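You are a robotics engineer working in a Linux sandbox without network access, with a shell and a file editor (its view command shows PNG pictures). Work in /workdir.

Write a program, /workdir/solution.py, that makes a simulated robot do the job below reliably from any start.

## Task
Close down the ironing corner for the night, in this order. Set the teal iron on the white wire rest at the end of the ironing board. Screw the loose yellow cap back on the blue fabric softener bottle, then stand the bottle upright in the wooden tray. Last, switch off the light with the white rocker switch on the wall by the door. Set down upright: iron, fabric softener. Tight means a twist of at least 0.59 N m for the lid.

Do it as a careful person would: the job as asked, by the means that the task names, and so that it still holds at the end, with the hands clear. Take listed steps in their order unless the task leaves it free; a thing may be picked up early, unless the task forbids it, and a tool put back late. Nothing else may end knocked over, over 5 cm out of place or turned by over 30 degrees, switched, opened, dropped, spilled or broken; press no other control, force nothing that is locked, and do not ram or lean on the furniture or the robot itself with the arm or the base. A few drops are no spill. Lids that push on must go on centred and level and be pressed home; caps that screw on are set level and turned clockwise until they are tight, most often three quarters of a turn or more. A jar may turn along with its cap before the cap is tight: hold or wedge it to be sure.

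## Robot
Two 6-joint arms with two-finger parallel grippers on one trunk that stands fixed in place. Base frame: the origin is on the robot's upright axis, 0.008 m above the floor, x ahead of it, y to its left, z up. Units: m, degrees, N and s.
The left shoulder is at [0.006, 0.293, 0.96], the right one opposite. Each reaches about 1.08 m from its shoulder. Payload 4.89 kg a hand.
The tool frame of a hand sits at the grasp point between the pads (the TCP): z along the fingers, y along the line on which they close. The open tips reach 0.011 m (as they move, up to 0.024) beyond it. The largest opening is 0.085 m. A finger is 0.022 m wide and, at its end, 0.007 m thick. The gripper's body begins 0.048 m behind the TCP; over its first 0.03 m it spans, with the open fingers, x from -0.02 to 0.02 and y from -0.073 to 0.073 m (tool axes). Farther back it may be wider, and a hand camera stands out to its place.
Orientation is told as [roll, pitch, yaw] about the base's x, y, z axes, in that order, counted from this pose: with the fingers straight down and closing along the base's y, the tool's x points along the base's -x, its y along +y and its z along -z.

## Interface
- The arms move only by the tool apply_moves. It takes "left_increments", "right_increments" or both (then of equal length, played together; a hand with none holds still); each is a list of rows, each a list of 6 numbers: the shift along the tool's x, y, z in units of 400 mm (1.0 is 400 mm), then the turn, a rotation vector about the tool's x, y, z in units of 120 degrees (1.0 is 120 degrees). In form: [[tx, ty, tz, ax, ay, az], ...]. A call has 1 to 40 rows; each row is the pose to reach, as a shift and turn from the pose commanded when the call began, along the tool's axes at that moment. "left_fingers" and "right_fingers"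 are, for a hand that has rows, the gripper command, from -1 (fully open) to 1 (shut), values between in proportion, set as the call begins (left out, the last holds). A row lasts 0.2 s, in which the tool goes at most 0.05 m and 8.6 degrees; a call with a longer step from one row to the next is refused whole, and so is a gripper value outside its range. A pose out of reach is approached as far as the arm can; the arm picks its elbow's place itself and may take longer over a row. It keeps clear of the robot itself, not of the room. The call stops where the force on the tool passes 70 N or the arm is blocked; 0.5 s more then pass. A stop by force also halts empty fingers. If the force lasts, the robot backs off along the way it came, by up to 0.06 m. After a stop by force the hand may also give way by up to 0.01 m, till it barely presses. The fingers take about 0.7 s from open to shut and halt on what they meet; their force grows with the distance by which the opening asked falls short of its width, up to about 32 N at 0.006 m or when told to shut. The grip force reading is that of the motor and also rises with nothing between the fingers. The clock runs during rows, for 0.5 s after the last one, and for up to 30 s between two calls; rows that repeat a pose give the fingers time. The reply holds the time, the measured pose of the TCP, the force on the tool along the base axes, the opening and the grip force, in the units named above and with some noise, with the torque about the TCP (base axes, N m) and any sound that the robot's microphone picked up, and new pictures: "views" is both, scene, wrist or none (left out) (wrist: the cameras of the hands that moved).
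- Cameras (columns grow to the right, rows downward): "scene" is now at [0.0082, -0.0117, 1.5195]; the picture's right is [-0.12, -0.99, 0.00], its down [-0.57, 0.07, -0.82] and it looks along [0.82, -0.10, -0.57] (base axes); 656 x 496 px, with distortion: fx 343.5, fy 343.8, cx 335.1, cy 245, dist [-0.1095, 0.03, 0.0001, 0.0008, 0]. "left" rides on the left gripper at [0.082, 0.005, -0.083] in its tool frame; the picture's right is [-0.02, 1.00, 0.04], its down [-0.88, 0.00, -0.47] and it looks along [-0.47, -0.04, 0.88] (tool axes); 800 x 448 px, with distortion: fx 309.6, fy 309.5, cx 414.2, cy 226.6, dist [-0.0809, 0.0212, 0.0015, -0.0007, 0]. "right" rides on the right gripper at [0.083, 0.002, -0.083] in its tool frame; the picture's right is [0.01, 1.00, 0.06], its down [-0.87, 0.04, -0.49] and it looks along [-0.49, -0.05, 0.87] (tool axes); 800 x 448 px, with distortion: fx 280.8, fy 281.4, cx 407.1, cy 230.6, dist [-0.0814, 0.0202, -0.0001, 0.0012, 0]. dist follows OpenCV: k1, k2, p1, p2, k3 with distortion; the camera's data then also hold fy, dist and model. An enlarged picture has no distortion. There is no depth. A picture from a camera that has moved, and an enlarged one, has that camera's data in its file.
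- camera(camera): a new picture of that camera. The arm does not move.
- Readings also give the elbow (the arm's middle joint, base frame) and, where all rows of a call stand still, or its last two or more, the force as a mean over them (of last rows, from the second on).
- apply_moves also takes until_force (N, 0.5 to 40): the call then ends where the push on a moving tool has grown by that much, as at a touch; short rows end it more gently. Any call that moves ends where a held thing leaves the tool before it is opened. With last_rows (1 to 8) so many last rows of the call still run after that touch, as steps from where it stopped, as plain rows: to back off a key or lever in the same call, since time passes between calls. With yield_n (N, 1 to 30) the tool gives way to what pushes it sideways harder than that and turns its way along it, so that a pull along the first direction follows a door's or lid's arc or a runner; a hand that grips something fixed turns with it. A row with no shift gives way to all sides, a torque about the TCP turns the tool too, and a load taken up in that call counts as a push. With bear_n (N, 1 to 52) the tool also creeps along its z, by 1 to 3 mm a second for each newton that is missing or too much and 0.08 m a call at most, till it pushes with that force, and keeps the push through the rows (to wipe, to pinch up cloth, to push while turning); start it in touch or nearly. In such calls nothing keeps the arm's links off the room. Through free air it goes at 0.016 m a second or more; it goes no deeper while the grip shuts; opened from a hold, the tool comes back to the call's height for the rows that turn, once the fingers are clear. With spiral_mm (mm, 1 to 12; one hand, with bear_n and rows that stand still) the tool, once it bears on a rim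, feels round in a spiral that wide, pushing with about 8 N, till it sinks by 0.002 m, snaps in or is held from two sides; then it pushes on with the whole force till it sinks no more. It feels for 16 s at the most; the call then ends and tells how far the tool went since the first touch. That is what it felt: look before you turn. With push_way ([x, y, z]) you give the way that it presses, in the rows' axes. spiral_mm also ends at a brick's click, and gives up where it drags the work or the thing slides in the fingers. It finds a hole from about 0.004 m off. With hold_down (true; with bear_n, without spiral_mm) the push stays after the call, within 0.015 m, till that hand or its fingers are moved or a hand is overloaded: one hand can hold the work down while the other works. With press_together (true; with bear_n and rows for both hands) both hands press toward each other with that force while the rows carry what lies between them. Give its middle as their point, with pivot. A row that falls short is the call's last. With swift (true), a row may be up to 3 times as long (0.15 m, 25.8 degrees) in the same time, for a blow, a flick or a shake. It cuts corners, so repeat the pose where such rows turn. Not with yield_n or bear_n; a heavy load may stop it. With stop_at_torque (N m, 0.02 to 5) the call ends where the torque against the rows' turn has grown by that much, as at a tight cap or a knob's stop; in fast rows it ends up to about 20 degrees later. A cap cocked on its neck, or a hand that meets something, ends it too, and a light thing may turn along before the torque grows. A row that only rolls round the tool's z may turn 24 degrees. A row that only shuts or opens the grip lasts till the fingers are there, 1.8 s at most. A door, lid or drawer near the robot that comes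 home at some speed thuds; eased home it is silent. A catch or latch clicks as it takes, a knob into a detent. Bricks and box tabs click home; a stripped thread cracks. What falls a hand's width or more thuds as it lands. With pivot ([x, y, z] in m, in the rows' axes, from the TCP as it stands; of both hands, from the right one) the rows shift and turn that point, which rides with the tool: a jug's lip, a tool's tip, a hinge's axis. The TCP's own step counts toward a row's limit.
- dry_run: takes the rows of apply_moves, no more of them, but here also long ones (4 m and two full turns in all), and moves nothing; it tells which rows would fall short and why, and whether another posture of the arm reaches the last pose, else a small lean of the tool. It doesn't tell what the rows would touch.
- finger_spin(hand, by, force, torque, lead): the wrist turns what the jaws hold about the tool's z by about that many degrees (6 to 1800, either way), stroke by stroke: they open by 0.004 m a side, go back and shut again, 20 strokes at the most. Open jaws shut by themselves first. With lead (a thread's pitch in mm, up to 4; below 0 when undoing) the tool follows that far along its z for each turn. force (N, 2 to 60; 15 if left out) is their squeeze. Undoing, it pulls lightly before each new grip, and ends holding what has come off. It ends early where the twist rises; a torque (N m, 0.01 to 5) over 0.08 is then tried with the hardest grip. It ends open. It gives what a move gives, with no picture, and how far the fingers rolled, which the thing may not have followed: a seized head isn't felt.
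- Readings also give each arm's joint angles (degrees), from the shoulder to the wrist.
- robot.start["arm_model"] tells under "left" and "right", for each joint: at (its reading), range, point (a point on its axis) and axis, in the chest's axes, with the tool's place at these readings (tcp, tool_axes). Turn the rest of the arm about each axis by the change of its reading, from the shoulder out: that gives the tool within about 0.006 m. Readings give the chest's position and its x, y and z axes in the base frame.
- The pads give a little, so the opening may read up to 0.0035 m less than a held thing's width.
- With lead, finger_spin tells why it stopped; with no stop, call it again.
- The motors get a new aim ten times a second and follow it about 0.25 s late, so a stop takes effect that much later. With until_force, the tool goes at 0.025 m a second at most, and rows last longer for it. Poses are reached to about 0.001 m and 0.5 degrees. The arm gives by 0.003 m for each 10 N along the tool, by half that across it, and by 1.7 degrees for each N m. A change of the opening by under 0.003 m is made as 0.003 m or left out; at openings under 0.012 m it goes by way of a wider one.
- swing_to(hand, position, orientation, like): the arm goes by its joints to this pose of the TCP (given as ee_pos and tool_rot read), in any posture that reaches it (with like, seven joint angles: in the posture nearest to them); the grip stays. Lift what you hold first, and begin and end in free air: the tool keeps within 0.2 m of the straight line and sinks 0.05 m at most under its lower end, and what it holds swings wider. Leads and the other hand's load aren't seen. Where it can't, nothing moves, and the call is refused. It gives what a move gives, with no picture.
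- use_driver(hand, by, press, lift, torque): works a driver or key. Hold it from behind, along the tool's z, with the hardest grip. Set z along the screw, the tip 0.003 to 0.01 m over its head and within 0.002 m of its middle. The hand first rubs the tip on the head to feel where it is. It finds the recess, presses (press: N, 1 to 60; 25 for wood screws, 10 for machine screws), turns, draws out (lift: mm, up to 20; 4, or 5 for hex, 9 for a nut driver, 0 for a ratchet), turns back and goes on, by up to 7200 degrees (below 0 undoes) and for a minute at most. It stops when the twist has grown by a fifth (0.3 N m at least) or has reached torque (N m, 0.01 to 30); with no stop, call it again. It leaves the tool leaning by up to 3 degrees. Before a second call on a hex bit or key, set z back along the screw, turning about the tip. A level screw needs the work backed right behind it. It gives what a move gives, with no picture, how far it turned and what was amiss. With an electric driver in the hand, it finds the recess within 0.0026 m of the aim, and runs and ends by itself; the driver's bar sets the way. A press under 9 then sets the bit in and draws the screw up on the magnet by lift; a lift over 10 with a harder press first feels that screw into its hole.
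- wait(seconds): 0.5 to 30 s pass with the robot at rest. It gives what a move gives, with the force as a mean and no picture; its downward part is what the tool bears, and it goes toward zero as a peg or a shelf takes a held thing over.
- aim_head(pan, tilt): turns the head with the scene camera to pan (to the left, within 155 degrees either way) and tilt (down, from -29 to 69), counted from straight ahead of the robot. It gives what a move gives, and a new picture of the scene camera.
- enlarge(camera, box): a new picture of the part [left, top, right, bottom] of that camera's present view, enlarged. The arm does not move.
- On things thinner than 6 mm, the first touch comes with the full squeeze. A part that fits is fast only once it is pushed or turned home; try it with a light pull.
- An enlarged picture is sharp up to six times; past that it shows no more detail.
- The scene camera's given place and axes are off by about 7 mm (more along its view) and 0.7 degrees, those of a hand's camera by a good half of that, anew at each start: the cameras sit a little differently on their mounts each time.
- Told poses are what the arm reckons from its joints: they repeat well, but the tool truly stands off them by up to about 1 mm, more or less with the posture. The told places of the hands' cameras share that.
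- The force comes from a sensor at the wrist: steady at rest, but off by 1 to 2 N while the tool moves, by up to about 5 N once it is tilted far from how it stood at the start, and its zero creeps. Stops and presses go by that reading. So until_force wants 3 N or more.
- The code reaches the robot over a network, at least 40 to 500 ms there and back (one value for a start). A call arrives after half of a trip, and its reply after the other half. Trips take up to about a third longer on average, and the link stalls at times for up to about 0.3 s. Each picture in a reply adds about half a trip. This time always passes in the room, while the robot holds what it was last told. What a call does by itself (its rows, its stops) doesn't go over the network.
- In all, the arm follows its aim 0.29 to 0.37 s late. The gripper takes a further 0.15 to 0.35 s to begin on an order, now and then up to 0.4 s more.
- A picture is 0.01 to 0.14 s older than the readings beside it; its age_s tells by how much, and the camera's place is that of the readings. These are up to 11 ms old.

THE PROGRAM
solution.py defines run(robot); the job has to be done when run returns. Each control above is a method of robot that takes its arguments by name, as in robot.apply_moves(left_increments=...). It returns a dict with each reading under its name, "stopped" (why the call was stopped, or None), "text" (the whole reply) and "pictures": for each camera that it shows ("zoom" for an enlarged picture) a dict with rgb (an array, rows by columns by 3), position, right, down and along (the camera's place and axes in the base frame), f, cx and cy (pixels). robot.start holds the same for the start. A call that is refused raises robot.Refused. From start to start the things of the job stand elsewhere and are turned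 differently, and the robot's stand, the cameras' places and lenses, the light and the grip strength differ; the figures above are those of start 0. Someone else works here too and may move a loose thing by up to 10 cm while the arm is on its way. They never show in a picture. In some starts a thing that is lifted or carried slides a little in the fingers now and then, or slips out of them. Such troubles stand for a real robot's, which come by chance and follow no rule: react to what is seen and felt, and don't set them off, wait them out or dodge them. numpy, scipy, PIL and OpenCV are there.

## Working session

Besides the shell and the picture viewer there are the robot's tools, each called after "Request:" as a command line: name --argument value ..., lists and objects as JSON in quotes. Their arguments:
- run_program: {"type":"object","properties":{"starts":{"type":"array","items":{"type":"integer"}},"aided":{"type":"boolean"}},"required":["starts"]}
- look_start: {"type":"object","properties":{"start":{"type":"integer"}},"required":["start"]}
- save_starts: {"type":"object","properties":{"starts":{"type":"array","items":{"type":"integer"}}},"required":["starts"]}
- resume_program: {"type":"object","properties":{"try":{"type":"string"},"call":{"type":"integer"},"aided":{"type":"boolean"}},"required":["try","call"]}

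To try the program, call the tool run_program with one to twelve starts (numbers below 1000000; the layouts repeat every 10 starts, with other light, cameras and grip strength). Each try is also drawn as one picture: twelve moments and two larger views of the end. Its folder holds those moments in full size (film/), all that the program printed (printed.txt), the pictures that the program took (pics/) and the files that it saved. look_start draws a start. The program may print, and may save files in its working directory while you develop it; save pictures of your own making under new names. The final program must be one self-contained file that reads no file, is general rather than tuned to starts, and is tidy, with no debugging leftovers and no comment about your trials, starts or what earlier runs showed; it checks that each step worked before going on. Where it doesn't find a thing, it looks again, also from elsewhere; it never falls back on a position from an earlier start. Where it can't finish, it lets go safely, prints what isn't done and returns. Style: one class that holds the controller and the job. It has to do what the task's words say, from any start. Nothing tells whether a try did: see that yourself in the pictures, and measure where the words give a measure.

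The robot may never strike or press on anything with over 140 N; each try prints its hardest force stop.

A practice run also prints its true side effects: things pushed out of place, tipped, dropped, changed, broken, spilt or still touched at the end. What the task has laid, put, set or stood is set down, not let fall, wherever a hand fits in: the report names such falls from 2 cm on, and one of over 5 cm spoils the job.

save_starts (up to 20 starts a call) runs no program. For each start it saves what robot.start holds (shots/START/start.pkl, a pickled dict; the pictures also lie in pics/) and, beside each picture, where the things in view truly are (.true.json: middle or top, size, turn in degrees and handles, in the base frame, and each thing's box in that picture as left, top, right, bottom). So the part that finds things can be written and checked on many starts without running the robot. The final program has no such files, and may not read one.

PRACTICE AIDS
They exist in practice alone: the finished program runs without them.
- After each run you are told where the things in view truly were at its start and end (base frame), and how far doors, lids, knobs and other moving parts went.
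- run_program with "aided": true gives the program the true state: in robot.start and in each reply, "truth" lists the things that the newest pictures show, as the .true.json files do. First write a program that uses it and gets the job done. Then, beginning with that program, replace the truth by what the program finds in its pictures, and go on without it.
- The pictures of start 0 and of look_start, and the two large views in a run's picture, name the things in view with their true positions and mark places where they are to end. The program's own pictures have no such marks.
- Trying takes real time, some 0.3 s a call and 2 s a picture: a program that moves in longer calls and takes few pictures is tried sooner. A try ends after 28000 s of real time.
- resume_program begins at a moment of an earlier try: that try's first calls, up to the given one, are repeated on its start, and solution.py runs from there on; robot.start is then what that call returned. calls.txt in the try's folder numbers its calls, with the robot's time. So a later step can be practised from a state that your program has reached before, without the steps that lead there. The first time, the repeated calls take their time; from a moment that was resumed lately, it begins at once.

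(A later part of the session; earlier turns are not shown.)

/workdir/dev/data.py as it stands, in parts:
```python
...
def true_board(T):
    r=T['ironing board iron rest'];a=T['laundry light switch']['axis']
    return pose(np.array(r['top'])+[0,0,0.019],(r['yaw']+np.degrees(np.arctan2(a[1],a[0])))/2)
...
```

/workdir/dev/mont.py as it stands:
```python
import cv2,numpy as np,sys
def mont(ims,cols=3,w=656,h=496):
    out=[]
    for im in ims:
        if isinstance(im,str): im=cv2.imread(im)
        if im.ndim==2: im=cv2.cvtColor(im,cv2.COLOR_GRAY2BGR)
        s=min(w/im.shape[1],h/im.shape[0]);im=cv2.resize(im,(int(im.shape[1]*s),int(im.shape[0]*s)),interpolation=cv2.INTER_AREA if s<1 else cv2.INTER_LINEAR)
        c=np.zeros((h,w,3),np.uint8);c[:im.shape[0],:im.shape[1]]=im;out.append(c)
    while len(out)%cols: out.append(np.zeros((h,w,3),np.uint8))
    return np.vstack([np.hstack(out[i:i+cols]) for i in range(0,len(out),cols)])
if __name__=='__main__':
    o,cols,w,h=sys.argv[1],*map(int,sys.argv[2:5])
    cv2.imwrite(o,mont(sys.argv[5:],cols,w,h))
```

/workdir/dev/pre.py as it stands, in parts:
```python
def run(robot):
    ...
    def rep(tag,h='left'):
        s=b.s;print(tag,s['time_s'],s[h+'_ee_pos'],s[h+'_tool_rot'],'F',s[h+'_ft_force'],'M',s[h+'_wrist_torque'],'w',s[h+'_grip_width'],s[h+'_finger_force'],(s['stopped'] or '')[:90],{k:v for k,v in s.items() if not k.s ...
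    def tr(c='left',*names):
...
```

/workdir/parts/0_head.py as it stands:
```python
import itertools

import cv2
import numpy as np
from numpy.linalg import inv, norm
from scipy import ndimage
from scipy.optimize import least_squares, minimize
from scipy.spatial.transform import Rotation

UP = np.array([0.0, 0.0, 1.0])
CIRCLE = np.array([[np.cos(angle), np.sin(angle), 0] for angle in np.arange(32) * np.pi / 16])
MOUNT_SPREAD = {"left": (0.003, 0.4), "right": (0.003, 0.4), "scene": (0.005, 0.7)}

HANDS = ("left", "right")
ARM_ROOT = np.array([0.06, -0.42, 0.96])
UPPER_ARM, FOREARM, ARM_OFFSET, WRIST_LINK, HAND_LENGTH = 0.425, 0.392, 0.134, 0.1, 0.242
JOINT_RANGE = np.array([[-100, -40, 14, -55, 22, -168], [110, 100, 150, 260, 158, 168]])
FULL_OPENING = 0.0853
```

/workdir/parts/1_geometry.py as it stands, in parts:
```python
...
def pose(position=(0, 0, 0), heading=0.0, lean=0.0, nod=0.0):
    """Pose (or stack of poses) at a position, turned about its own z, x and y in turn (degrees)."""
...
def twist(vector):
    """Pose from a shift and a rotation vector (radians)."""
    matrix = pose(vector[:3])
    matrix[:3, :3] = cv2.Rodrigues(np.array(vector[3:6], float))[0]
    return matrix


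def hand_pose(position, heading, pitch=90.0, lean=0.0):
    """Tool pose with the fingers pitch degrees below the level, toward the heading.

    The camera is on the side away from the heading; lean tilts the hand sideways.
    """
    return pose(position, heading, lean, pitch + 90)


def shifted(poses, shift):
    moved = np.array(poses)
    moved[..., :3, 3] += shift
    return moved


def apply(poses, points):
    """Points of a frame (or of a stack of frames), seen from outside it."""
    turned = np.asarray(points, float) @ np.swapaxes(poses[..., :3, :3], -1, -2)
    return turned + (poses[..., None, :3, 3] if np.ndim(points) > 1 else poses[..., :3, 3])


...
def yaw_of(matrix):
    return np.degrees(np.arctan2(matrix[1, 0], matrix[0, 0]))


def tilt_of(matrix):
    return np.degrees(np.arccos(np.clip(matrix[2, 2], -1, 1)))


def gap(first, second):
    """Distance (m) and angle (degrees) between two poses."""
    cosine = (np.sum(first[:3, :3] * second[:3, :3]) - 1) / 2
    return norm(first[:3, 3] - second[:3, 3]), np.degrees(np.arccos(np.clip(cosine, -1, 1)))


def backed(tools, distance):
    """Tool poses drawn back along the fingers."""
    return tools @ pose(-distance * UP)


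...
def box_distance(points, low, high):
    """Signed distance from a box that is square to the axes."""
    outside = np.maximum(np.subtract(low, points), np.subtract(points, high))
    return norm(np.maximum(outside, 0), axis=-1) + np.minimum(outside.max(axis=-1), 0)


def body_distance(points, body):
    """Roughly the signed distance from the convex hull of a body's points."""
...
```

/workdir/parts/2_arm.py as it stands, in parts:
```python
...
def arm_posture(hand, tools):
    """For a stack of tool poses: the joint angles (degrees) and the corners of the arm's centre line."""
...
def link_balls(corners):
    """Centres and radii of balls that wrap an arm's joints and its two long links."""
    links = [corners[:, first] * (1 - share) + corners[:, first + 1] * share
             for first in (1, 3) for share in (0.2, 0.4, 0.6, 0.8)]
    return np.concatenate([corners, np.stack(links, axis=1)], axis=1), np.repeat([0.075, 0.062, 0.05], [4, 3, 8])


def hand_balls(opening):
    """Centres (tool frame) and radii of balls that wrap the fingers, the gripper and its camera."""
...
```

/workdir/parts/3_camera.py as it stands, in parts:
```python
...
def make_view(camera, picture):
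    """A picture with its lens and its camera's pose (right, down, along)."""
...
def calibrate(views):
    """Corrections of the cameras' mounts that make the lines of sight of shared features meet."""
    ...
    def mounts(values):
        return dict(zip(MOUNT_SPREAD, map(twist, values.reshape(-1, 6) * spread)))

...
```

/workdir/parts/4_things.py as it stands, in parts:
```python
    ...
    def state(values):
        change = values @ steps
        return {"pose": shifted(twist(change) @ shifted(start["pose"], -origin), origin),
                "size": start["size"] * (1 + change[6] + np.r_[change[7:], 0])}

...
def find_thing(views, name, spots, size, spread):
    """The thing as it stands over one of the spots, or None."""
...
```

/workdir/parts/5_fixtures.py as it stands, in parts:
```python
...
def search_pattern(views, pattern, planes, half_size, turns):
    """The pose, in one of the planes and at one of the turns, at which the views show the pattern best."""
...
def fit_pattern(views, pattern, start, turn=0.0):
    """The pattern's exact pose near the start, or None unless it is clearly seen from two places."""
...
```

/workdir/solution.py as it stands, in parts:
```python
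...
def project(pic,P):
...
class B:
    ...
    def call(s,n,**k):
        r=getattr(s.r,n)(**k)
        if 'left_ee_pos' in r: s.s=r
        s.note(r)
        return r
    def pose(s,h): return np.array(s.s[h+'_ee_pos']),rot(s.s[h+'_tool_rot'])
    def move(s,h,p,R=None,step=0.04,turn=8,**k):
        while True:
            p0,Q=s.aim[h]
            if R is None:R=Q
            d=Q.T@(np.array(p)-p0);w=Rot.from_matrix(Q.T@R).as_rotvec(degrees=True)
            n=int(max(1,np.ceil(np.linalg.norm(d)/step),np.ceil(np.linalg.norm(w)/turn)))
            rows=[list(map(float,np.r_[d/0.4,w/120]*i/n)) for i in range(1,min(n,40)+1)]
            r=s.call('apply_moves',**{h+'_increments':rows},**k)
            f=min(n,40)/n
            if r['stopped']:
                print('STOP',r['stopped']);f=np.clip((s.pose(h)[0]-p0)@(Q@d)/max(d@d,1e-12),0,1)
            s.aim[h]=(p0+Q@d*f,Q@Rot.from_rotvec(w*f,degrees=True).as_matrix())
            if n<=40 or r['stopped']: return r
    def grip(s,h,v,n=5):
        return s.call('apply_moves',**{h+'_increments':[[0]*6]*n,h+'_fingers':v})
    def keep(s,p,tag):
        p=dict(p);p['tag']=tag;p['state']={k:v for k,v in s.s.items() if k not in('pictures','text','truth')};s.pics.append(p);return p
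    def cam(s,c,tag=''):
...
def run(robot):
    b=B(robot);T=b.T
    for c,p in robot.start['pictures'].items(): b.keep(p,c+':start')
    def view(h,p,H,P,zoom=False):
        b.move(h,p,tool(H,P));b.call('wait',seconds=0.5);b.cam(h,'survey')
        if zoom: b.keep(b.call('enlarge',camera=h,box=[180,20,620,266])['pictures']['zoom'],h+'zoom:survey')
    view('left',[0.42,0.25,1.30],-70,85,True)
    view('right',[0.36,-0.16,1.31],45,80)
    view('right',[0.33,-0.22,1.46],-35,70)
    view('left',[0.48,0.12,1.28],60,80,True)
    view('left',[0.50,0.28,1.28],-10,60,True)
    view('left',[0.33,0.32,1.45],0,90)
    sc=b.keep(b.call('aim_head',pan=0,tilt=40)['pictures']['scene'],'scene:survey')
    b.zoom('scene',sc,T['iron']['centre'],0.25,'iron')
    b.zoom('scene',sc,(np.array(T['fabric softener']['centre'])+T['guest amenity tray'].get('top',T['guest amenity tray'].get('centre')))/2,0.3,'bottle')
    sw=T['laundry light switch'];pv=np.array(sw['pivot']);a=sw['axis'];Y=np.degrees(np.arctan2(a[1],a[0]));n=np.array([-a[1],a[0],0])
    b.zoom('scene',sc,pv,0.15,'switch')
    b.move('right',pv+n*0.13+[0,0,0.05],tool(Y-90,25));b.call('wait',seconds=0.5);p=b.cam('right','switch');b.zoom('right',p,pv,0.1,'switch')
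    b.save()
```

```bash
cd /workdir && cat > parts/6_job.py <<'E'


# ---------------------------------------------------------------- the job

# Hand poses as position, heading and pitch; the last of each hand is where it waits.
LOOKOUTS = {
    "left": [((0.42, 0.25, 1.30), -70, 85), ((0.48, 0.14, 1.29), 60, 80), ((0.48, 0.26, 1.30), 135, 95),
             ((0.50, 0.28, 1.29), -10, 55), ((0.33, 0.32, 1.45), 0, 90)],
    "right": [((0.36, -0.16, 1.31), 45, 80), ((0.36, -0.10, 1.31), 150, 90), ((0.42, -0.04, 1.30), 55, 55),
              ((0.35, -0.13, 1.34), -50, 85), ((0.32, -0.22, 1.46), -10, 75)],
}
PARKED = {hand: hand_pose(*places[-1]) for hand, places in LOOKOUTS.items()}
WORKSPACE = np.mgrid[0.2:1.2:0.02, -0.7:0.8:0.02, 0.75:1.02:0.02].reshape(3, -1).T

# The board's frame lies over the middle of the rest, level with the board's top, with x along the board.
BOARD_BOXES = [((0.06, -0.19, -0.04), (1.2, 0.19, 0)), ((-0.065, -0.155, -0.03), (0.06, 0.155, -0.019))]
BOARD_SPOTS = np.mgrid[-0.06:1.2:0.01, -0.2:0.21:0.01, 0:1].reshape(3, -1).T
REST_DROP, WIRE_DROP, TRAY_FLOOR, NECK_TOP, CAP_SEAT = 0.019, 0.021, 0.006, 0.263, 0.231

GRIP_WIDTH = {"iron": 0.029, "bottle": 0.046, "cap": 0.049, "body": 0.064}
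SET_DOWN_FORCE = {"iron": 14, "bottle": 10, "cap": 4}
STAND_OFF = 0.1
BLOCKED = 100.0


class IroningCorner:
    """Controls the robot and closes down the ironing corner."""

    def __init__(self, robot):
        self.robot = robot
        self.state = robot.start
        self.aim = {hand: self.measured(hand) for hand in HANDS}
        self.held = {hand: None for hand in HANDS}
        self.mounts = {camera: np.eye(4) for camera in MOUNT_SPREAD}
        self.boxes = [(np.eye(4), (-0.08, -0.1, 0), (0.1, 0.1, 1.62)), (np.eye(4), (-1, -2, 0), (-0.3, 2, 3))]
        self.things = {}
        self.board = self.switch = self.head_view = None
        self.surveys = 0
        self.cap_tight = self.light_off = False
        self.survey_views = [self.view_of(camera, picture) for camera, picture in robot.start["pictures"].items()]

    # ------------------------------------------------------------ moving

    def call(self, control, **arguments):
        reply = getattr(self.robot, control)(**arguments)
        if "left_ee_pos" in reply:
            self.state = reply
        return reply

    def measured(self, hand):
        turn = Rotation.from_euler("xyz", self.state[hand + "_tool_rot"], degrees=True)
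        return twist(np.r_[self.state[hand + "_ee_pos"], turn.as_rotvec()]) @ pose(nod=180)

    def width(self, hand):
        return self.state[hand + "_grip_width"]

    def settle(self, hand):
        """Lets the arm come to rest and takes the commanded pose anew from the readings."""
        self.call("wait", seconds=0.5)
        self.aim[hand] = self.measured(hand)

    def play(self, hand, tools, **options):
        """Goes through the tool poses; gives the reason if the robot stopped early."""
        for part in np.array_split(tools, (len(tools) + 21) // 22):
            steps = inv(self.aim[hand]) @ part
            turns = Rotation.from_matrix(steps[:, :3, :3]).as_rotvec(degrees=True)
            rows = np.column_stack([steps[:, :3, 3] / 0.4, turns / 120]).round(6).tolist()
            stopped = self.call("apply_moves", **{hand + "_increments": rows}, **options)["stopped"]
            self.aim[hand] = part[-1]
            distance, angle = gap(self.aim[hand], self.measured(hand))
            if stopped or distance > 0.025 or angle > 6:
                self.settle(hand)
                return stopped or "it fell short"
        return None

    def move(self, hand, *corners):
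        """Moves through free air."""
        for corner in corners:
            if not np.allclose(corner, self.aim[hand], atol=3e-4):
                stopped = self.play(hand, leg(hand, self.aim[hand], corner, 0.015 if self.held[hand] else 0.03))
                self.check_hold(hand)
                if stopped:
                    raise RuntimeError(f"the {hand} arm stopped ({stopped})")

    def feel(self, hand, goal, force):
        """Moves slowly toward the goal; tells whether it met something on the way."""
        stopped = self.play(hand, leg(hand, self.aim[hand], goal, 0.004), until_force=force)
        self.check_hold(hand)
        return bool(stopped)

    def grip(self, hand, opening):
        self.play(hand, np.array([self.aim[hand]] * 2), **{hand + "_fingers": 1 - 2 * opening / FULL_OPENING})

    def check_hold(self, hand):
        held = self.held[hand]
        if held:
            self.things[held["name"]]["pose"] = self.aim[hand] @ held["pose"]
            if self.width(hand) < 0.5 * held["width"]:
                self.held[hand] = None
                raise RuntimeError(f"the {held['name']} slipped out of the fingers")

    # ------------------------------------------------------------ planning

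    def balls(self, hand, tools, opening):
        """Joint angles, and centres and radii of the balls that wrap the arm, for a stack of tool poses."""
        joints, corners = arm_posture(hand, tools)
        (links, link_radii), (fingers, finger_radii) = link_balls(corners), hand_balls(opening)
        return joints, np.concatenate([links, apply(tools, fingers)], axis=1), np.r_[link_radii, finger_radii]

    def body(self, name):
        return SOLID[name] * self.things[name]["size"]

    def crowding(self, points, radii, ignore, boxes=(), placed=None):
        """Cost of each set of balls for being near the things and boxes; placed supposes other poses."""
        poses = {name: thing["pose"] for name, thing in self.things.items()} | (placed or {})
        distances = [body_distance(apply(inv(poses[name]), points), self.body(name)) for name in poses if name != ignore]
        distances += [box_distance(apply(inv(frame), points), low, high) for frame, low, high in boxes]
        return sum(tightness((distance - radii).min(axis=-1)) for distance in distances)

    def cost(self, hand, tools, ignore=None, other=None, placed=None):
        """How awkward and tight each tool pose is for the arm and its load; BLOCKED or more where it can't be."""
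        flat, held = np.reshape(tools, (-1, 4, 4)), self.held[hand]
        joints, centres, radii = self.balls(hand, flat, self.width(hand))
        spare = np.minimum(joints - JOINT_RANGE[0], JOINT_RANGE[1] - joints).min(axis=1)
        total = np.where(spare < 0, BLOCKED, 2 * np.maximum(1 - spare / 25, 0) ** 2)
        total += self.crowding(centres, radii, held["name"] if held else ignore, self.boxes, placed)
        if held:
            load = apply(flat @ held["pose"], self.body(held["name"]))
            total += self.crowding(load, -0.006, held["name"], self.boxes[-1:])
        partner = HANDS[hand == "left"]
        _, others, other_radii = self.balls(partner, (self.aim[partner] if other is None else other)[None], FULL_OPENING)
        apart = (cdist(centres.reshape(-1, 3), others[0]) - other_radii).min(axis=1).reshape(len(flat), -1)
        return (total + tightness((apart - radii).min(axis=1))).reshape(np.shape(tools)[:-2])

    def reach_cost(self, hand, tools, name, **supposed):
        """The cost of coming at the named thing along the fingers."""
        return np.max([self.cost(hand, backed(tools, share * STAND_OFF), name, **supposed) for share in (0, 0.5, 1)], axis=0)

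    def route(self, hand, goal):
        """Corners of the best way to a pose: an empty hand goes over the things, a load stays low."""
        start, held = self.aim[hand], self.held[hand]
        level = 0 if self.board is None else self.board[2, 3]
        if held:
            level += start[2, 3] - apply(start @ held["pose"], self.body(held["name"]))[:, 2].min()
        options = []
        for rank, lift in enumerate((0.025, 0.055, 0.1, 0.19, 0.29) if held else (0.36, 0.44, 0.28, 0)):
            first, last = (shifted(end, max(level + lift - end[2, 3], 0) * UP) for end in (start, goal))
            across = leg(hand, first, last, 0.01)
            middle = across[(len(across) - 1) // 2]
            options.append((0.4 * rank, [first, last, goal]))
            places = [first[:3, 3], last[:3, 3], *(middle[:3, 3] + 0.11 * CIRCLE[::4])]
            options += [(0.4 * rank + 0.5, [first, shifted(turned, place - turned[:3, 3]), last, goal])
                        for turned in (middle, first, last) for place in places]
        best = (BLOCKED, None)
        ends = self.cost(hand, np.array([start, goal]))
        for effort, corners in sorted(options, key=lambda option: option[0]):
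            if effort < best[0]:
                tools = np.concatenate([leg(hand, *pair, 0.025) for pair in zip([start] + corners, corners)])
                away = norm(tools[:, None, :3] - np.array([start, goal])[:, :3], axis=2) @ [0.1, 0.1, 0.1, 1]
                excused = np.where(away < 0.06, [ends[0], min(ends[1], BLOCKED / 2)], 0).max(axis=1)
                best = min(best, (effort + np.maximum(self.cost(hand, tools) - excused, 0).max(), corners), key=lambda way: way[0])
        if best[0] >= BLOCKED / 2:
            raise RuntimeError(f"the {hand} arm has no free way")
        return best[1]

    def travel(self, hand, goal):
        if not np.allclose(goal, self.aim[hand], atol=0.005):
            self.move(hand, *self.route(hand, goal))

    def park(self):
        for hand in sorted(HANDS, key=lambda side: -self.aim[side][2, 3]):
            self.travel(hand, PARKED[hand])

    def grasps(self, name):
        """Tool poses, in the thing's frame, by which it can be carried, and how much each is disliked."""
        scale = self.things[name]["size"][2]
        if name == "iron":
            heading, pitch, lean = combinations((0, 180), (75, 90, 105, 120), (-24, -12, 0, 12, 24))
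            return hand_pose(np.array([0.01, 0, 0.124]) * scale, heading, pitch, lean), abs(pitch - 90) / 20 + abs(lean) / 8
        if name == "bottle":
            heading, pitch = combinations(range(0, 360, 15), (35, 50, 70, 90))
            return hand_pose(0.248 * scale * UP, heading, pitch), abs(pitch - 70) / 100
        heading, = combinations(range(0, 360, 15))
        return hand_pose(0.026 * scale * UP, heading), 0 * heading

    def holds(self):
        """Tool poses, in the bottle's frame, that hold its body across its flat sides."""
        heading, pitch = combinations((0, 180), (20, 30, 40))
        return pose(heading=heading) @ hand_pose(np.array([-0.018, 0, 0.145]) * self.things["bottle"]["size"], 0, pitch)

    def plan_move(self, name, goals, dislikes, hands=HANDS):
        """The hand, the grasp and the goal with which the thing is best moved."""
        grasps, awkward = self.grasps(name)
        picks, places = self.things[name]["pose"] @ grasps, goals[:, None] @ grasps
        dislikes = dislikes + self.crowding(apply(goals, self.body(name)), -0.006, name, placed={"tray": pose(-UP)}) * (name != "cap")
        totals = []
        for hand in hands:
            roll = [arm_posture(hand, tools.reshape(-1, 4, 4))[0][:, 5].reshape(tools.shape[:-2]) for tools in (picks, places)]
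            totals.append(awkward + dislikes[:, None] + abs(roll[1] - roll[0]) / 200 + (roll[1] / 150) ** 2
                          + self.reach_cost(hand, picks, name) + self.reach_cost(hand, places, name))
        hand, goal, grasp = np.unravel_index(np.argmin(totals), np.shape(totals))
        if np.min(totals) >= BLOCKED:
            raise RuntimeError(f"no hand can bring the {name} to its place")
        return hands[hand], grasps[grasp], goals[goal]

    def capping_costs(self, spots):
        """For each pose of the bottle and each hold of the right hand, the cost of capping it there."""
        scale = self.things["bottle"]["size"][2]
        holds = spots[:, None] @ self.holds()
        necks = apply(spots, (CAP_SEAT + 0.026) * scale * UP)
        rough = (self.reach_cost("right", holds, "bottle")
                 + self.reach_cost("left", hand_pose(necks, 0), "bottle")[:, None]
                 + self.crowding(apply(spots, self.body("bottle")), 0.0, "bottle")[:, None])
        costs = np.full(rough.shape, np.inf)
        picks = self.things["cap"]["pose"] @ self.grasps("cap")[0]
        for spot, hold in zip(*np.unravel_index(np.argsort(rough, axis=None)[:80], rough.shape)):
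            supposed = {"other": holds[spot, hold], "placed": {"bottle": spots[spot]}}
            turning = self.cost("left", hand_pose(necks[spot], np.arange(-90, 61, 30)), "bottle", **supposed)
            costs[spot, hold] = rough[spot, hold] + turning.max() + self.reach_cost("left", picks, "cap", **supposed).min()
        return costs

    # ------------------------------------------------------------ looking

    def view_of(self, camera, picture):
        """The picture as a view, with the mount corrected and the arms masked out."""
        view = make_view(camera, picture)
        view["pose"] = view["told"] @ self.mounts[camera]
        arms = np.zeros(view["grey"].shape, np.uint8)
        for hand in HANDS:
            centres, radii = link_balls(arm_posture(hand, self.measured(hand)[None])[1])
            for pixel, depth, radius in zip(*project(view, centres[0]), radii):
                if depth > 2 * radius:
                    cv2.circle(arms, tuple(map(int, pixel)), int(radius / depth * view["focal"][0]), 1, -1)
        for name, mask in view["masks"].items():
            mask[arms > 0] = name == "dark"
        if camera == "scene" and "dist" in picture:
            self.head_view = view
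        return view

    def look(self, hand):
        self.call("wait", seconds=0.5)
        return self.view_of(hand, self.call("camera", camera=hand)["pictures"][hand])

    def turn_head(self, pan, tilt):
        return self.view_of("scene", self.call("aim_head", pan=float(pan), tilt=float(tilt))["pictures"]["scene"])

    def zoom(self, points):
        """An enlarged view of the points from the head."""
        pixels = np.clip(project(self.head_view, points)[0], 20, np.array(self.head_view["grey"].shape[::-1]) - 20)
        box = np.r_[pixels.min(axis=0) - 20, pixels.max(axis=0) + 20].astype(int).tolist()
        return self.view_of("scene", self.call("enlarge", camera="scene", box=box)["pictures"]["zoom"])

    def overview(self):
        return self.zoom(np.concatenate([apply(thing["pose"], self.body(name)) for name, thing in self.things.items()]))

    def observe(self, views):
        """Brings the standing things up to date; gives how far each one that was seen has moved."""
        moved = {}
        carried = [held["name"] for held in self.held.values() if held]
        for name, known in self.things.items():
            if name in carried:
                continue
            turn = float(name != "cap")
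            thing = match_thing(views, name, [known], [0.005, 0.005, 0.002, 0, 0, 0.05 * turn, 0, 0, 0])
            if not thing or thing["match"] < 0.82:
                found = find_thing(views, name, apply(self.board, BOARD_SPOTS), known["size"], [0.05, 0.05, 0.004, 0, 0, turn, 0, 0, 0])
                if found and found["match"] > (thing["match"] + 0.04 if thing else 0):
                    thing = found
            if thing:
                moved[name] = norm(apply(thing["pose"], SOLID[name] * turn) - apply(known["pose"], SOLID[name] * turn), axis=1).max()
                self.things[name] = thing
        return moved

    def side_views(self, hand, name, count):
        """Views of a thing that the hand takes from different sides."""
        heading, pitch = combinations(range(0, 360, 20), (50, 70))
        centre = self.things[name]["pose"][:3, 3]
        tools = backed(hand_pose([*centre[:2], self.board[2, 3] + 0.24], heading, pitch), 0.14)
        costs, views = self.cost(hand, tools) + abs(arm_posture(hand, tools)[0][:, 5]) / 200, []
        costs += (pitch == (70 if name == "bottle" else 50))
        while len(views) < count and costs.min() < BLOCKED:
            best = costs.argmin()
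            self.travel(hand, tools[best])
            views.append(self.look(hand))
            costs[np.cos(np.radians(heading - heading[best])) > 0.4] = BLOCKED
        return views

    def check_scene(self, name, hand=None):
        """Looks at the things, from elsewhere too if the named one doesn't show; gives the largest change."""
        views = [self.look(hand)] if hand else []
        moved = self.observe(views + [self.overview()])
        for scout in HANDS:
            if name not in moved and not any(self.held.values()):
                self.park()
                self.observe([self.overview()] + self.side_views(scout, name, 2)) 
                moved = dict.fromkeys(self.observe([self.overview(), self.look(scout)]), 1.0)
        if name not in moved:
            raise RuntimeError(f"the {name} isn't to be seen")
        return max(moved.values())

    # ------------------------------------------------------------ handling

    def take(self, name, plan, width):
        """Grasps a thing as the plan says, planning anew whenever things have moved; gives the plan."""
        for _ in range(4):
            hand, grasp, goal = plan()
            self.travel(hand, backed(self.things[name]["pose"] @ grasp, STAND_OFF))
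            self.settle(hand)
            if self.check_scene(name, hand) > 0.015:
                continue
            tool = self.things[name]["pose"] @ grasp
            self.move(hand, backed(tool, 0.06))
            if self.feel(hand, tool, 8):
                self.move(hand, backed(tool, STAND_OFF))
                continue
            self.grip(hand, 0)
            if abs(self.width(hand) - width * self.things[name]["size"][1]) < 0.008:
                self.held[hand] = {"name": name, "pose": inv(grasp), "width": self.width(hand), "from": tool}
                return hand, goal
            self.release(hand)
        raise RuntimeError(f"the {name} can't be grasped")

    def release(self, hand):
        self.held[hand] = None
        self.grip(hand, FULL_OPENING)
        self.move(hand, backed(self.aim[hand], STAND_OFF))

    def put(self, hand, tool):
        """Carries the held thing over to where the tool pose puts it, and lets go once it stands."""
        self.travel(hand, shifted(tool, 0.02 * UP))
        name = self.held[hand]["name"]
        if not self.feel(hand, shifted(tool, -0.015 * UP), SET_DOWN_FORCE[name]):
            raise RuntimeError(f"nothing bears the {name}")
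        self.release(hand)

    def relocate(self, name, goals):
        """Moves a thing to the best of its goals, which are worked out anew as things move."""
        hand, goal = self.take(name, lambda: self.plan_move(name, *goals()), GRIP_WIDTH[name])
        self.put(hand, goal @ inv(self.held[hand]["pose"]))
        self.things[name]["pose"] = goal
        self.check_scene(name, hand)

    def let_go(self):
        """Sets down what is held where it was taken, and clears the hands."""
        for hand in HANDS:
            try:
                held = self.held[hand]
                if held and gap(self.aim[hand], held["from"])[0] > 0.008:
                    self.put(hand, held["from"])
                elif held or self.width(hand) < 0.08:
                    self.release(hand)
                self.travel(hand, PARKED[hand])
            except (RuntimeError, self.robot.Refused) as trouble:
                print(f"While clearing the {hand} hand: {trouble}.")

    # ------------------------------------------------------------ the steps

    def survey(self):
        """Looks round, calibrates the cameras and finds the things, the board and the switch."""
        aside = (0, 1, -1)[self.surveys % 3]
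        self.surveys += 1
        views = self.survey_views
        for hand, places in LOOKOUTS.items():
            for position, heading, pitch in places:
                self.travel(hand, hand_pose(np.add(position, [0, 0.03 * aside, 0]), heading - 20 * abs(aside), pitch - 10 * aside))
                views.append(self.look(hand))
        views.append(self.turn_head(20 * aside, 40))
        self.mounts = calibrate(views)
        for view in views:
            view["pose"] = view["told"] @ self.mounts[view["camera"]]
        found = {name: find_thing(views, name, WORKSPACE, np.ones(3),
                                  [0.05, 0.05, 0.05, 0, 0, name != "cap", *((0, 0.1, 0.1) if name == "tray" else (0.03, 0, 0))])
                 for name in COLOURED}
        if not all(found.values()):
            raise RuntimeError("the " + " and the ".join(name for name in found if not found[name]) + " isn't to be seen")
        foot = np.mean([thing["pose"][:3, 3] for thing in found.values()], axis=0)
        rough = search_pattern(views, REST_PATTERN, [pose((0.65, 0, foot[2] - WIRE_DROP))], (0.55, 0.7), range(0, 360, 3))
        rest = fit_pattern(views, REST_PATTERN, rough, turn=1.5)
        if rest is None or box_distance(apply(inv(rest), foot), *BOARD_BOXES[0]) > 0.05:
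            raise RuntimeError("the wire rest isn't to be seen")
        board = shifted(rest, WIRE_DROP * UP)
        facing = board @ pose(heading=0 if inv(board)[1, 3] > 0 else 180)
        walls = [facing @ pose((0, -distance, 0.33), lean=-90) for distance in np.arange(0.2, 0.6, 0.008)]
        rough = search_pattern([view for view in views if view["camera"] != "left"], SWITCH_PATTERN, walls, (0.55, 0.2), [0])
        views.append(self.zoom(apply(rough, SWITCH_PATTERN[:, 0])))
        self.switch = fit_pattern(views, SWITCH_PATTERN, rough)
        if self.switch is None:
            raise RuntimeError("the switch isn't to be seen")
        self.board, self.things = board, found
        self.boxes += [(board, *box) for box in BOARD_BOXES] + [(self.switch, (-3, -3, -1), (3, 3, 0.03))]
        if aside:
            self.turn_head(0, 40)

    def rest_iron(self):
        self.relocate("iron", lambda: (self.board @ pose((-0.008, 0, -REST_DROP), np.array([-90, 90])), np.zeros(2)))

    def work_spots(self):
        """Free places on the board where both hands get at the bottle, with their costs."""
        x, y, heading = combinations(np.arange(0.15, 0.5, 0.035), np.arange(-0.105, 0.11, 0.035), range(0, 180, 15))
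        spots = self.board @ pose(np.column_stack([x, y, 0 * x]), heading)
        costs = self.capping_costs(spots).min(axis=1)
        best = np.argsort(costs)[:8]
        return np.concatenate([spots[best], spots[best] @ pose(heading=180)]), np.tile(costs[best], 2)

    def plan_hold(self):
        costs = self.capping_costs(self.things["bottle"]["pose"][None])[0]
        if costs.min() >= BLOCKED:
            raise RuntimeError("the hands don't both get at the bottle")
        return "right", self.holds()[costs.argmin()], None

    def over_neck(self):
        """Poses of the cap, level and just above the bottle's neck."""
        bottle = self.things["bottle"]
        return pose(apply(bottle["pose"], NECK_TOP * bottle["size"] * UP) + 0.025 * UP, np.arange(0, 360, 15))

    def close_bottle(self):
        self.park()
        self.check_scene("bottle")
        if self.capping_costs(self.things["bottle"]["pose"][None]).min() > self.work_spots()[1].min() + 1.5:
            self.relocate("bottle", self.work_spots)
            self.park()
        self.take("bottle", self.plan_hold, GRIP_WIDTH["body"])
        views = self.side_views("left", "bottle", 2)
        bottle = match_thing(views, "bottle", [self.things["bottle"]], [0.004, 0.004, 0.002, 0.02, 0.02, 0.05, 0, 0, 0])
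        if not bottle:
            raise RuntimeError("the bottle's neck isn't to be seen")
        self.things["bottle"] = bottle
        hand, goal = self.take("cap", lambda: self.plan_move("cap", self.over_neck(), 0, ["left"]), GRIP_WIDTH["cap"])
        self.travel(hand, goal @ inv(self.held[hand]["pose"]))
        self.screw_cap(hand)
        self.release("right")
        self.park()

    def screw_cap(self, hand):
        rim = self.aim[hand][2, 3] - 0.025
        self.look(hand)
        self.feel(hand, shifted(self.aim[hand], -0.06 * UP), 4)
        self.play(hand, np.array([self.aim[hand]] * 5), bear_n=10, spiral_mm=6)
        self.settle(hand)
        if rim - self.aim[hand][2, 3] < 0.02:
            self.move(hand, shifted(self.aim[hand], (rim + 0.025 - self.aim[hand][2, 3]) * UP))
            raise RuntimeError("the cap doesn't go over the neck")
        self.held[hand] = None
        reply = self.call("finger_spin", hand=hand, by=900, force=15, torque=0.8, lead=3)
        self.settle(hand)
        self.release(hand)
        self.cap_tight = "torque asked" in (reply["stopped"] or "")
        if not self.cap_tight:
            raise RuntimeError("the cap doesn't get tight")
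        del self.things["cap"]

    def tray_spots(self):
        x, heading = combinations((0, -0.025, 0.025), (0, 15, -15, 180, 165, 195))
        return self.things["tray"]["pose"] @ pose(np.column_stack([x, 0 * x, 0 * x + TRAY_FLOOR]), heading), 30 * abs(x) + (heading % 180 > 0)

    def stow_bottle(self):
        self.check_scene("tray")
        self.relocate("bottle", self.tray_spots)

    def switch_off(self):
        self.park()
        lit = self.overview()["rgb"].mean()
        hand = "right"
        self.grip(hand, 0)
        for across, down in ((0, 0.009), (0, 0.014), (0, -0.02)):
            turn, pitch = combinations((0, 10, 20, -10), (25, 35))
            tools = hand_pose(apply(self.switch, (across, down, ROCKER_FACE)), yaw_of(self.switch) - 90 + turn, pitch) @ pose((0.011, 0, -0.024))
            out = self.switch[:3, 2]
            tool = tools[np.argmin(self.cost(hand, shifted(tools, 0.08 * out)) + abs(turn) / 30 + pitch / 20)]
            self.travel(hand, shifted(tool, 0.08 * out))
            self.settle(hand)
            self.move(hand, shifted(tool, 0.025 * out))
            self.feel(hand, shifted(tool, -0.02 * out), 12)
            self.move(hand, shifted(tool, 0.08 * out))
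            self.light_off = self.overview()["rgb"].mean() < 0.5 * lit
            if self.light_off:
                break
        self.grip(hand, FULL_OPENING)
        self.park()

    # ------------------------------------------------------------ the whole

    def iron_rests(self):
        x, y, z = apply(inv(self.board), self.things["iron"]["pose"][:3, 3])
        return abs(x) < 0.035 and abs(y) < 0.06 and abs(z + REST_DROP) < 0.008

    def bottle_in_tray(self):
        tray, bottle = self.things["tray"], self.things["bottle"]
        points = apply(inv(tray["pose"]) @ bottle["pose"], self.body("bottle"))
        return np.all(np.abs(points[:, :2]) < self.body("tray").max(axis=0)[:2] - 0.004)

    def open_steps(self):
        known = self.board is not None
        steps = [
            ("find the things", known, self.survey),
            ("set the iron on the wire rest", known and self.iron_rests(), self.rest_iron),
            ("screw the cap on the bottle", self.cap_tight, self.close_bottle),
            ("stand the bottle in the tray", known and self.bottle_in_tray(), self.stow_bottle),
            ("switch off the light", self.light_off, self.switch_off),
        ]
        return [(words, step) for words, done, step in steps if not done]

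    def run(self):
        for _ in range(7):
            if not self.open_steps():
                break
            words, step = self.open_steps()[0]
            try:
                step()
            except (RuntimeError, self.robot.Refused) as trouble:
                print(f"Trying to {words}: {trouble}.")
                self.let_go()
        left = [words for words, _ in self.open_steps()]
        print("Not done: " + "; ".join(left) + "." if left else "The ironing corner is closed down.")


def run(robot):
    IroningCorner(robot).run()
E
python3 - <<'E'
s=open('/workdir/parts/1_geometry.py').read()
s+='''

def tightness(clearance):
    """Cost of passing an obstacle with this much room."""
    return 10 * np.maximum(1 - clearance / 0.05, 0) ** 3 + BLOCKED * (clearance < 0.002)


def combinations(*choices):
    """One array for each choice, together running through all of their combinations."""
    return np.array(list(itertools.product(*choices)), float).T
'''
open('/workdir/parts/1_geometry.py','w').write(s)
s=open('/workdir/parts/0_head.py').read().replace('from scipy.spatial.transform','from scipy.spatial.distance import cdist\nfrom scipy.spatial.transform');open('/workdir/parts/0_head.py','w').write(s)
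E
cat > dev/debug_tail.py <<'E'


# ---- development only
import time as _t, pickle as _p, traceback as _tb
_N={'iron':'iron','bottle':'fabric softener','cap':'lid','tray':'guest amenity tray'}
class _Proxy:
    def __init__(s,robot):
        s._r=robot;s.start=robot.start;s.Refused=robot.Refused;s.log=[('start',{},s.slim(robot.start))];s.T={};s.n=0;s.note(robot.start)
    def slim(s,r):
        r=dict(r);r['pictures']={k:dict(p,rgb=cv2.imencode('.png',np.asarray(p['rgb'],np.uint8))[1]) for k,p in (r.get('pictures') or {}).items()};return r
    def note(s,r):
        t=r.get('truth')
        for x in ((t['things'] if isinstance(t,dict) else t) or []):
            o=s.T.get(x['name']);s.T[x['name']]=x
            if o and x['name'] in _N.values() and 'centre' in x and 'centre' in o and (norm(np.subtract(x['centre'],o['centre']))>0.004 or abs(x.get('tilt',0)-o.get('tilt',0))>2):
                print('      TRUE',x['name'],o['centre'],'->',x['centre'],'yaw',o.get('yaw'),x.get('yaw'),'tilt',x.get('tilt'))
    def __getattr__(s,name):
        def f(**k):
            s.n+=1
            try: r=getattr(s._r,name)(**k)
            except s.Refused as e:
                s.log.append((name,k,str(e)));print('   #',s.n,'REFUSED',e);raise
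            s.log.append((name,k,s.slim(r)));s.note(r)
            h=k.get('hand') or ('left' if 'left_increments' in k else 'right')
            extra={a:b for a,b in r.items() if not a.startswith(('left','right','chest','head','pict','truth','text','time','stopp'))}
            if r.get('stopped') or extra or name=='finger_spin' or (name=='apply_moves' and len(k)>1):
                print('   #',s.n,r.get('time_s'),h,{a:b for a,b in k.items() if 'incr' not in a},r.get(h+'_ee_pos'),'F',r.get(h+'_ft_force'),'w',r.get(h+'_grip_width'),(r.get('stopped') or '')[:110],extra or '')
            return r
        return f
def _report(job,px,tag):
    out=[]
    for n,th in job.things.items():
        t=px.T.get(_N[n])
        if t:
            c=np.array(t.get('centre',t.get('top')),float);B=job.body(n);e=apply(th['pose'],UP*B[:,2].max()/2);e[2]=apply(th['pose'],B)[:,2].min()
            c[2]=t['foot_top_z'][0] if 'foot_top_z' in t else c[2]-.006
            out.append(f"{n} {((e-c)*1000).round(1)} {0 if n=='cap' else (yaw_of(th['pose'])-t['yaw']+90)%(360 if n=='iron' else 180)-90:.0f}d m{th.get('match',0):.2f}")
        else: out.append(f"{n} {(apply(inv(job.board),th['pose'][:3,3])*1000).round()} {yaw_of(inv(job.board)@th['pose']):.0f}d t{tilt_of(th['pose']):.0f} m{th.get('match',0):.2f}")
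    print('     ',tag,' | '.join(out))
def _instrument(job,px):
    def wrap(name):
        f=getattr(job,name)
        def g(*a,**k):
            t0=_t.process_time()
            if name not in('observe','plan_move'): print(' >',name,[x for x in a if isinstance(x,str)],'call',px.n)
            r=f(*a,**k)
            if name=='observe': _report(job,px,f"#{px.n} "+' '.join(f'{n}:{d*1000:.0f}' for n,d in r.items()))
            if name=='survey': _report(job,px,str({n:t['size'].round(3).tolist()[:2] for n,t in job.things.items()}))
            if name=='plan_move':
                B=inv(job.board);print('      plan',a[0],r[0],'grasp',Rotation.from_matrix((B@job.things[a[0]]['pose']@r[1])[:3,:3]).as_euler('ZXY',degrees=True).round(),'goal',(B@r[2])[:3,3].round(3),round(yaw_of(B@r[2])),f'{_t.process_time()-t0:.1f}s')
            return r
        setattr(job,name,g)
    for n in ('survey','rest_iron','close_bottle','screw_cap','stow_bottle','switch_off','take','put','let_go','observe','plan_move','side_views','check_load','right_cap','right_thing'):
        if hasattr(job,n): wrap(n)
def run(robot):
    np.set_printoptions(precision=3,suppress=True,linewidth=200)
    px=_Proxy(robot);t0=_t.process_time()
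    try:
        job=IroningCorner(px);_instrument(job,px);px.job=job;globals()['_job']=job
        if '_hook' in globals(): _hook(job,px)
        job.run()
    finally:
        print('cpu',round(_t.process_time()-t0),'calls',px.n,'pictures',sum(len(r['pictures']) for _,_,r in px.log if isinstance(r,dict)))
        if not getattr(robot,'offline',False): _p.dump(px.log,open('log.pkl','wb'))
E
cat > dev/build.sh <<'E'
#!/bin/bash
cd /workdir
if [ "$1" = final ]; then cat parts/[0-8]*.py > solution.py; else cat parts/[0-8]*.py dev/debug_tail.py $1 > solution.py; fi
python3 -m py_compile solution.py && wc -l solution.py
E
chmod +x dev/build.sh; dev/build.sh; python3 --version
cat > dev/t_plan.py <<'E'
# planning only, with a kinematic stand-in for the robot and true poses
exec(open('dev/data.py').read())
class Fake(IroningCorner):
    def __init__(s,start):
        class R: pass
        r=R();r.start=pickle.load(open(f'shots/{start}/start.pkl','rb'));r.Refused=KeyError
        super().__init__(r);s.w={h:FULL_OPENING for h in HANDS};s.rows=0;s.calls=0;s.worst=0;s.start=start
    def measured(s,h): return s.aim[h] if hasattr(s,'aim') else super().measured(h)
    def width(s,h): return s.w[h]
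    def call(s,c,**k): return {'stopped':'torque asked','fingers rolled':250}
    def play(s,h,tools,**o):
        al=np.concatenate([s.aim[h][None],tools]);g=np.array([gap(a,b) for a,b in zip(al,al[1:])]).max(0)
        assert g[0]<.05 and g[1]<8.6,g
        q=arm_posture(h,al)[0];assert abs(np.diff(q,axis=0)).max()<30
        s.rows+=len(tools);s.calls+=1;s.aim[h]=tools[-1]
    def grip(s,h,o): s.w[h]=o or s.expect
    def feel(s,h,goal,force):
        s.aim[h]=goal if force in(8,12) else shifted(goal,0.015*UP if force!=4 else .005*UP);return force!=8
    def take(s,name,plan,width):
        s.expect=width;t0=time.time();r=super().take(name,plan,width);s.expect=0;B=inv(s.board)
        print('  ',name,r[0],Rotation.from_matrix((B@s.aim[r[0]])[:3,:3]).as_euler('ZXY',degrees=True).round(),'from',(B@s.things[name]['pose'])[:2,3],None if r[1] is None else ((B@r[1])[:3,3],round(yaw_of(B@r[1]))),f'{time.time()-t0:.1f}s');return r
    def route(s,h,goal):
        t0=time.time();c=super().route(h,goal)
        tools=np.concatenate([leg(h,*p,.02) for p in zip([s.aim[h]]+c,c)]);k=s.cost(h,tools)
        if k.max()>2.5 or len(c)>3 or time.time()-t0>.5: print('      route',h,bool(s.held[h]),len(c),k[[0,-1]],k.max().round(1),f'{time.time()-t0:.1f}s')
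        return c
    def check_scene(s,*a): return 0
    def check_load(s,*a): return 0
    def look(s,h): return None
    def overview(s): s.lit=getattr(s,'lit',1000)/10;return {'rgb':np.array([s.lit])}
    def survey(s):
        for hand, places in LOOKOUTS.items():
            for p in places: s.travel(hand,hand_pose(*p))
        T=pickle.load(open(f'runs/010_start{s.start%10}/pics.pkl','rb'))[1];s.board=true_board(T)
        for n,k in {'iron':'iron','bottle':'fabric softener','cap':'lid','tray':'guest amenity tray'}.items():
            t=T[k];s.things[n]={'pose':pose(t.get('centre',t.get('top'))[:2]+[s.board[2,3]],t['yaw']),'size':np.ones(3)}
        s.switch=pose(T['laundry light switch']['pivot'],yaw_of(s.board),-90)@pose([0,0,-.004])
        s.boxes += [(s.board, *box) for box in BOARD_BOXES] + [(s.switch, (-3, -3, -1), (3, 3, 0.03))]
match_thing=lambda v,n,st,sp:st[0]
if __name__=='__main__':
  for st in map(int,sys.argv[1:]):
    print(st);t0=time.time();f=Fake(st);f.run();print('rows',f.rows,'calls',f.calls,round(time.time()-t0))
E
python3 dev/t_plan.py 0 1 2 3 4 5 6 7 8 9
```

```text
1076 solution.py
Python 3.13.15
0
   iron right [-86.   0. 165.] from [ 0.16 -0.07] (array([-0.01,  0.  , -0.02]), -90) 0.1s
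      route right True 4 [111.77   0.  ] 111.8 0.1s
   bottle left [-82.   0. 160.] from [ 0.45 -0.02] (array([0.15, 0.07, 0.  ]), 150) 1.5s
      route left True 4 [0. 0.] 0.0 0.0s
   bottle right [-30.   0. 120.] from [0.15 0.07] None 0.1s
   cap left [-60.   0. 180.] from [0.34 0.1 ] (array([0.15, 0.07, 0.29]), -16) 0.1s
      route left True 4 [5.3  1.67] 5.3 0.8s
   bottle left [-105.    0.  140.] from [0.15 0.07] (array([0.66, 0.06, 0.01]), -126) 0.4s
      route left True 3 [0.   5.93] 5.9 0.2s
The ironing corner is closed down.
rows 698 calls 68 5
1
   iron left [-105.    0.  180.] from [0.11 0.04] (array([-0.01,  0.  , -0.02]), 90) 0.0s
   bottle left [-70.   0. 160.] from [ 0.35 -0.09] (array([ 0.33, -0.03,  0.  ]), 180) 1.7s
   bottle right [ -0.   0. 130.] from [ 0.33 -0.03] None 0.1s
   cap left [-60.   0. 180.] from [0.34 0.1 ] (array([ 0.33, -0.03,  0.29]), -5) 0.1s
      route left True 3 [5.34 1.67] 5.3 0.8s
   bottle left [-90.   0. 160.] from [ 0.33 -0.03] (array([ 0.6 , -0.03,  0.01]), -137) 0.3s
      route left True 3 [0.   5.93] 5.9 0.1s
The ironing corner is closed down.
rows 635 calls 65 5
2
   iron left [-105.    0.  180.] from [0.16 0.06] (array([-0.01,  0.  , -0.02]), -90) 0.0s
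   bottle left [-18.   0. 160.] from [ 0.31 -0.05] (array([0.43, 0.  , 0.  ]), -150) 1.5s
   bottle right [ 30.   0. 120.] from [0.43 0.  ] None 0.1s
Trying to screw the cap on the bottle: no hand can bring the cap to its place.
   bottle right [ 30.   0. 120.] from [0.43 0.  ] None 0.1s
Trying to screw the cap on the bottle: no hand can bring the cap to its place.
   bottle right [ 30.   0. 120.] from [0.43 0.  ] None 0.1s
Trying to screw the cap on the bottle: no hand can bring the cap to its place.
   bottle right [ 30.   0. 120.] from [0.43 0.  ] None 0.1s
Trying to screw the cap on the bottle: no hand can bring the cap to its place.
   bottle right [ 30.   0. 120.] from [0.43 0.  ] None 0.1s
Trying to screw the cap on the bottle: no hand can bring the cap to its place.
Not done: screw the cap on the bottle; stand the bottle in the tray; switch off the light.
rows 1007 calls 93 9
3
   iron right [-85.   0. 180.] from [0.13 0.03] (array([-0.01, -0.  , -0.02]), 90) 0.0s
   bottle left [-12.   0. 160.] from [ 0.33 -0.01] (array([0.15, 0.07, 0.  ]), 105) 1.5s
      route right False 4 [0.   0.92] 0.9 0.3s
   bottle right [-75.   0. 120.] from [0.15 0.07] None 0.4s
   cap left [-60.   0. 180.] from [0.34 0.1 ] (array([0.15, 0.07, 0.29]), -9) 0.2s
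      route left True 3 [5.3  1.67] 5.3 0.6s
      route right False 4 [0.92 0.  ] 0.9 0.3s
   bottle left [-30.   0. 160.] from [0.15 0.07] (array([0.58, 0.07, 0.01]), 86) 0.3s
      route left True 3 [0.   5.93] 5.9 0.1s
The ironing corner is closed down.
rows 680 calls 67 5
4
   iron left [-16.   0. 180.] from [ 0.2  -0.11] (array([-0.01,  0.  , -0.02]), 90) 0.3s
   bottle left [-103.    0.  160.] from [0.49 0.12] (array([0.26, 0.  , 0.  ]), 0) 1.5s
   bottle right [ -0.   0. 130.] from [0.26 0.  ] None 0.1s
Trying to screw the cap on the bottle: no hand can bring the cap to its place.
   bottle right [ -0.   0. 130.] from [0.26 0.  ] None 0.1s
Trying to screw the cap on the bottle: no hand can bring the cap to its place.
   bottle right [ -0.   0. 130.] from [0.26 0.  ] None 0.1s
Trying to screw the cap on the bottle: no hand can bring the cap to its place.
   bottle right [ -0.   0. 130.] from [0.26 0.  ] None 0.1s
Trying to screw the cap on the bottle: no hand can bring the cap to its place.
   bottle right [ -0.   0. 130.] from [0.26 0.  ] None 0.1s
Trying to screw the cap on the bottle: no hand can bring the cap to its place.
Not done: screw the cap on the bottle; stand the bottle in the tray; switch off the light.
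rows 986 calls 92 9
5
   iron right [-79.   0. 180.] from [0.15 0.02] (array([-0.01, -0.  , -0.02]), -90) 0.0s
   bottle left [-50.   0. 140.] from [ 0.29 -0.15] (array([0.15, 0.07, 0.  ]), -30) 1.6s
      route right False 4 [0.   0.21] 0.2 0.1s
   bottle right [-30.   0. 120.] from [0.15 0.07] None 0.2s
   cap left [-30.   0. 180.] from [0.34 0.1 ] (array([0.15, 0.07, 0.29]), -13) 0.1s
      route left True 4 [5.3  1.67] 5.3 0.8s
      route right False 4 [0.2 0. ] 0.2 0.1s
   bottle left [-15.   0. 140.] from [0.15 0.07] (array([0.7 , 0.04, 0.01]), -64) 0.4s
      route left True 3 [0.   5.93] 5.9 0.2s
The ironing corner is closed down.
rows 693 calls 68 5
6
   iron right [-76.   0. 180.] from [0.17 0.  ] (array([-0.01,  0.  , -0.02]), -90) 0.1s
   bottle right [-40.   0. 160.] from [ 0.32 -0.01] (array([0.15, 0.07, 0.  ]), -30) 1.6s
   bottle right [-30.   0. 120.] from [0.15 0.07] None 0.1s
   cap left [-45.   0. 180.] from [0.34 0.1 ] (array([0.15, 0.07, 0.29]), -24) 0.1s
      route left True 4 [5.3  1.67] 5.3 0.9s
   bottle left [-105.    0.  160.] from [0.15 0.07] (array([0.54, 0.06, 0.01]), 30) 0.4s
      route left True 3 [0.   5.93] 5.9 0.2s
The ironing corner is closed down.
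rows 664 calls 66 5
7
      route left False 4 [0.  5.1] 5.1 0.1s
      route left False 3 [5.1 0. ] 5.1 0.0s
   iron left [-92.  12. 180.] from [ 0.18 -0.01] (array([-0.01,  0.  , -0.02]), -90) 0.1s
   bottle left [-11.   0. 160.] from [ 0.29 -0.06] (array([ 0.26, -0.  ,  0.  ]), 15) 1.6s
   bottle right [ 15.   0. 130.] from [ 0.26 -0.  ] None 0.1s
Trying to screw the cap on the bottle: no hand can bring the cap to its place.
   bottle right [ 15.   0. 130.] from [ 0.26 -0.  ] None 0.1s
Trying to screw the cap on the bottle: no hand can bring the cap to its place.
   bottle right [ 15.   0. 130.] from [ 0.26 -0.  ] None 0.1s
Trying to screw the cap on the bottle: no hand can bring the cap to its place.
   bottle right [ 15.   0. 130.] from [ 0.26 -0.  ] None 0.1s
Trying to screw the cap on the bottle: no hand can bring the cap to its place.
   bottle right [ 15.   0. 130.] from [ 0.26 -0.  ] None 0.1s
Trying to screw the cap on the bottle: no hand can bring the cap to its place.
Not done: screw the cap on the bottle; stand the bottle in the tray; switch off the light.
rows 976 calls 94 10
8
   iron left [-128.    0.  180.] from [ 0.16 -0.04] (array([-0.01,  0.  , -0.02]), 90) 0.1s
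   bottle left [-13.   0. 160.] from [ 0.44 -0.04] (array([0.15, 0.11, 0.  ]), -120) 1.7s
      route left True 4 [0. 0.] 0.0 0.1s
   bottle right [ 60.  -0. 130.] from [0.15 0.11] None 0.1s
   cap left [-45.   0. 180.] from [0.34 0.1 ] (array([0.15, 0.11, 0.29]), -11) 0.1s
      route left True 3 [5.3  1.67] 5.3 0.7s
   bottle left [-120.    0.  140.] from [0.15 0.11] (array([0.72, 0.06, 0.01]), -11) 0.4s
      route left True 3 [0.   5.93] 5.9 0.2s
The ironing corner is closed down.
rows 715 calls 66 5
9
   iron right [-101.    0.  180.] from [ 0.19 -0.01] (array([-0.01,  0.  , -0.02]), -90) 0.1s
   bottle right [-29.   0. 160.] from [ 0.32 -0.06] (array([0.18, 0.  , 0.  ]), -60) 1.5s
   bottle right [-60.   0. 130.] from [0.18 0.  ] None 0.1s
   cap left [-60.   0. 180.] from [0.34 0.1 ] (array([0.18, 0.  , 0.29]), -10) 0.1s
      route left True 3 [5.3  1.67] 5.3 0.7s
   bottle left [-45.   0. 140.] from [0.18 0.  ] (array([ 0.58, -0.1 ,  0.01]), -76) 0.4s
      route left True 3 [0.   5.93] 5.9 0.1s
The ironing corner is closed down.
rows 653 calls 64 5
```

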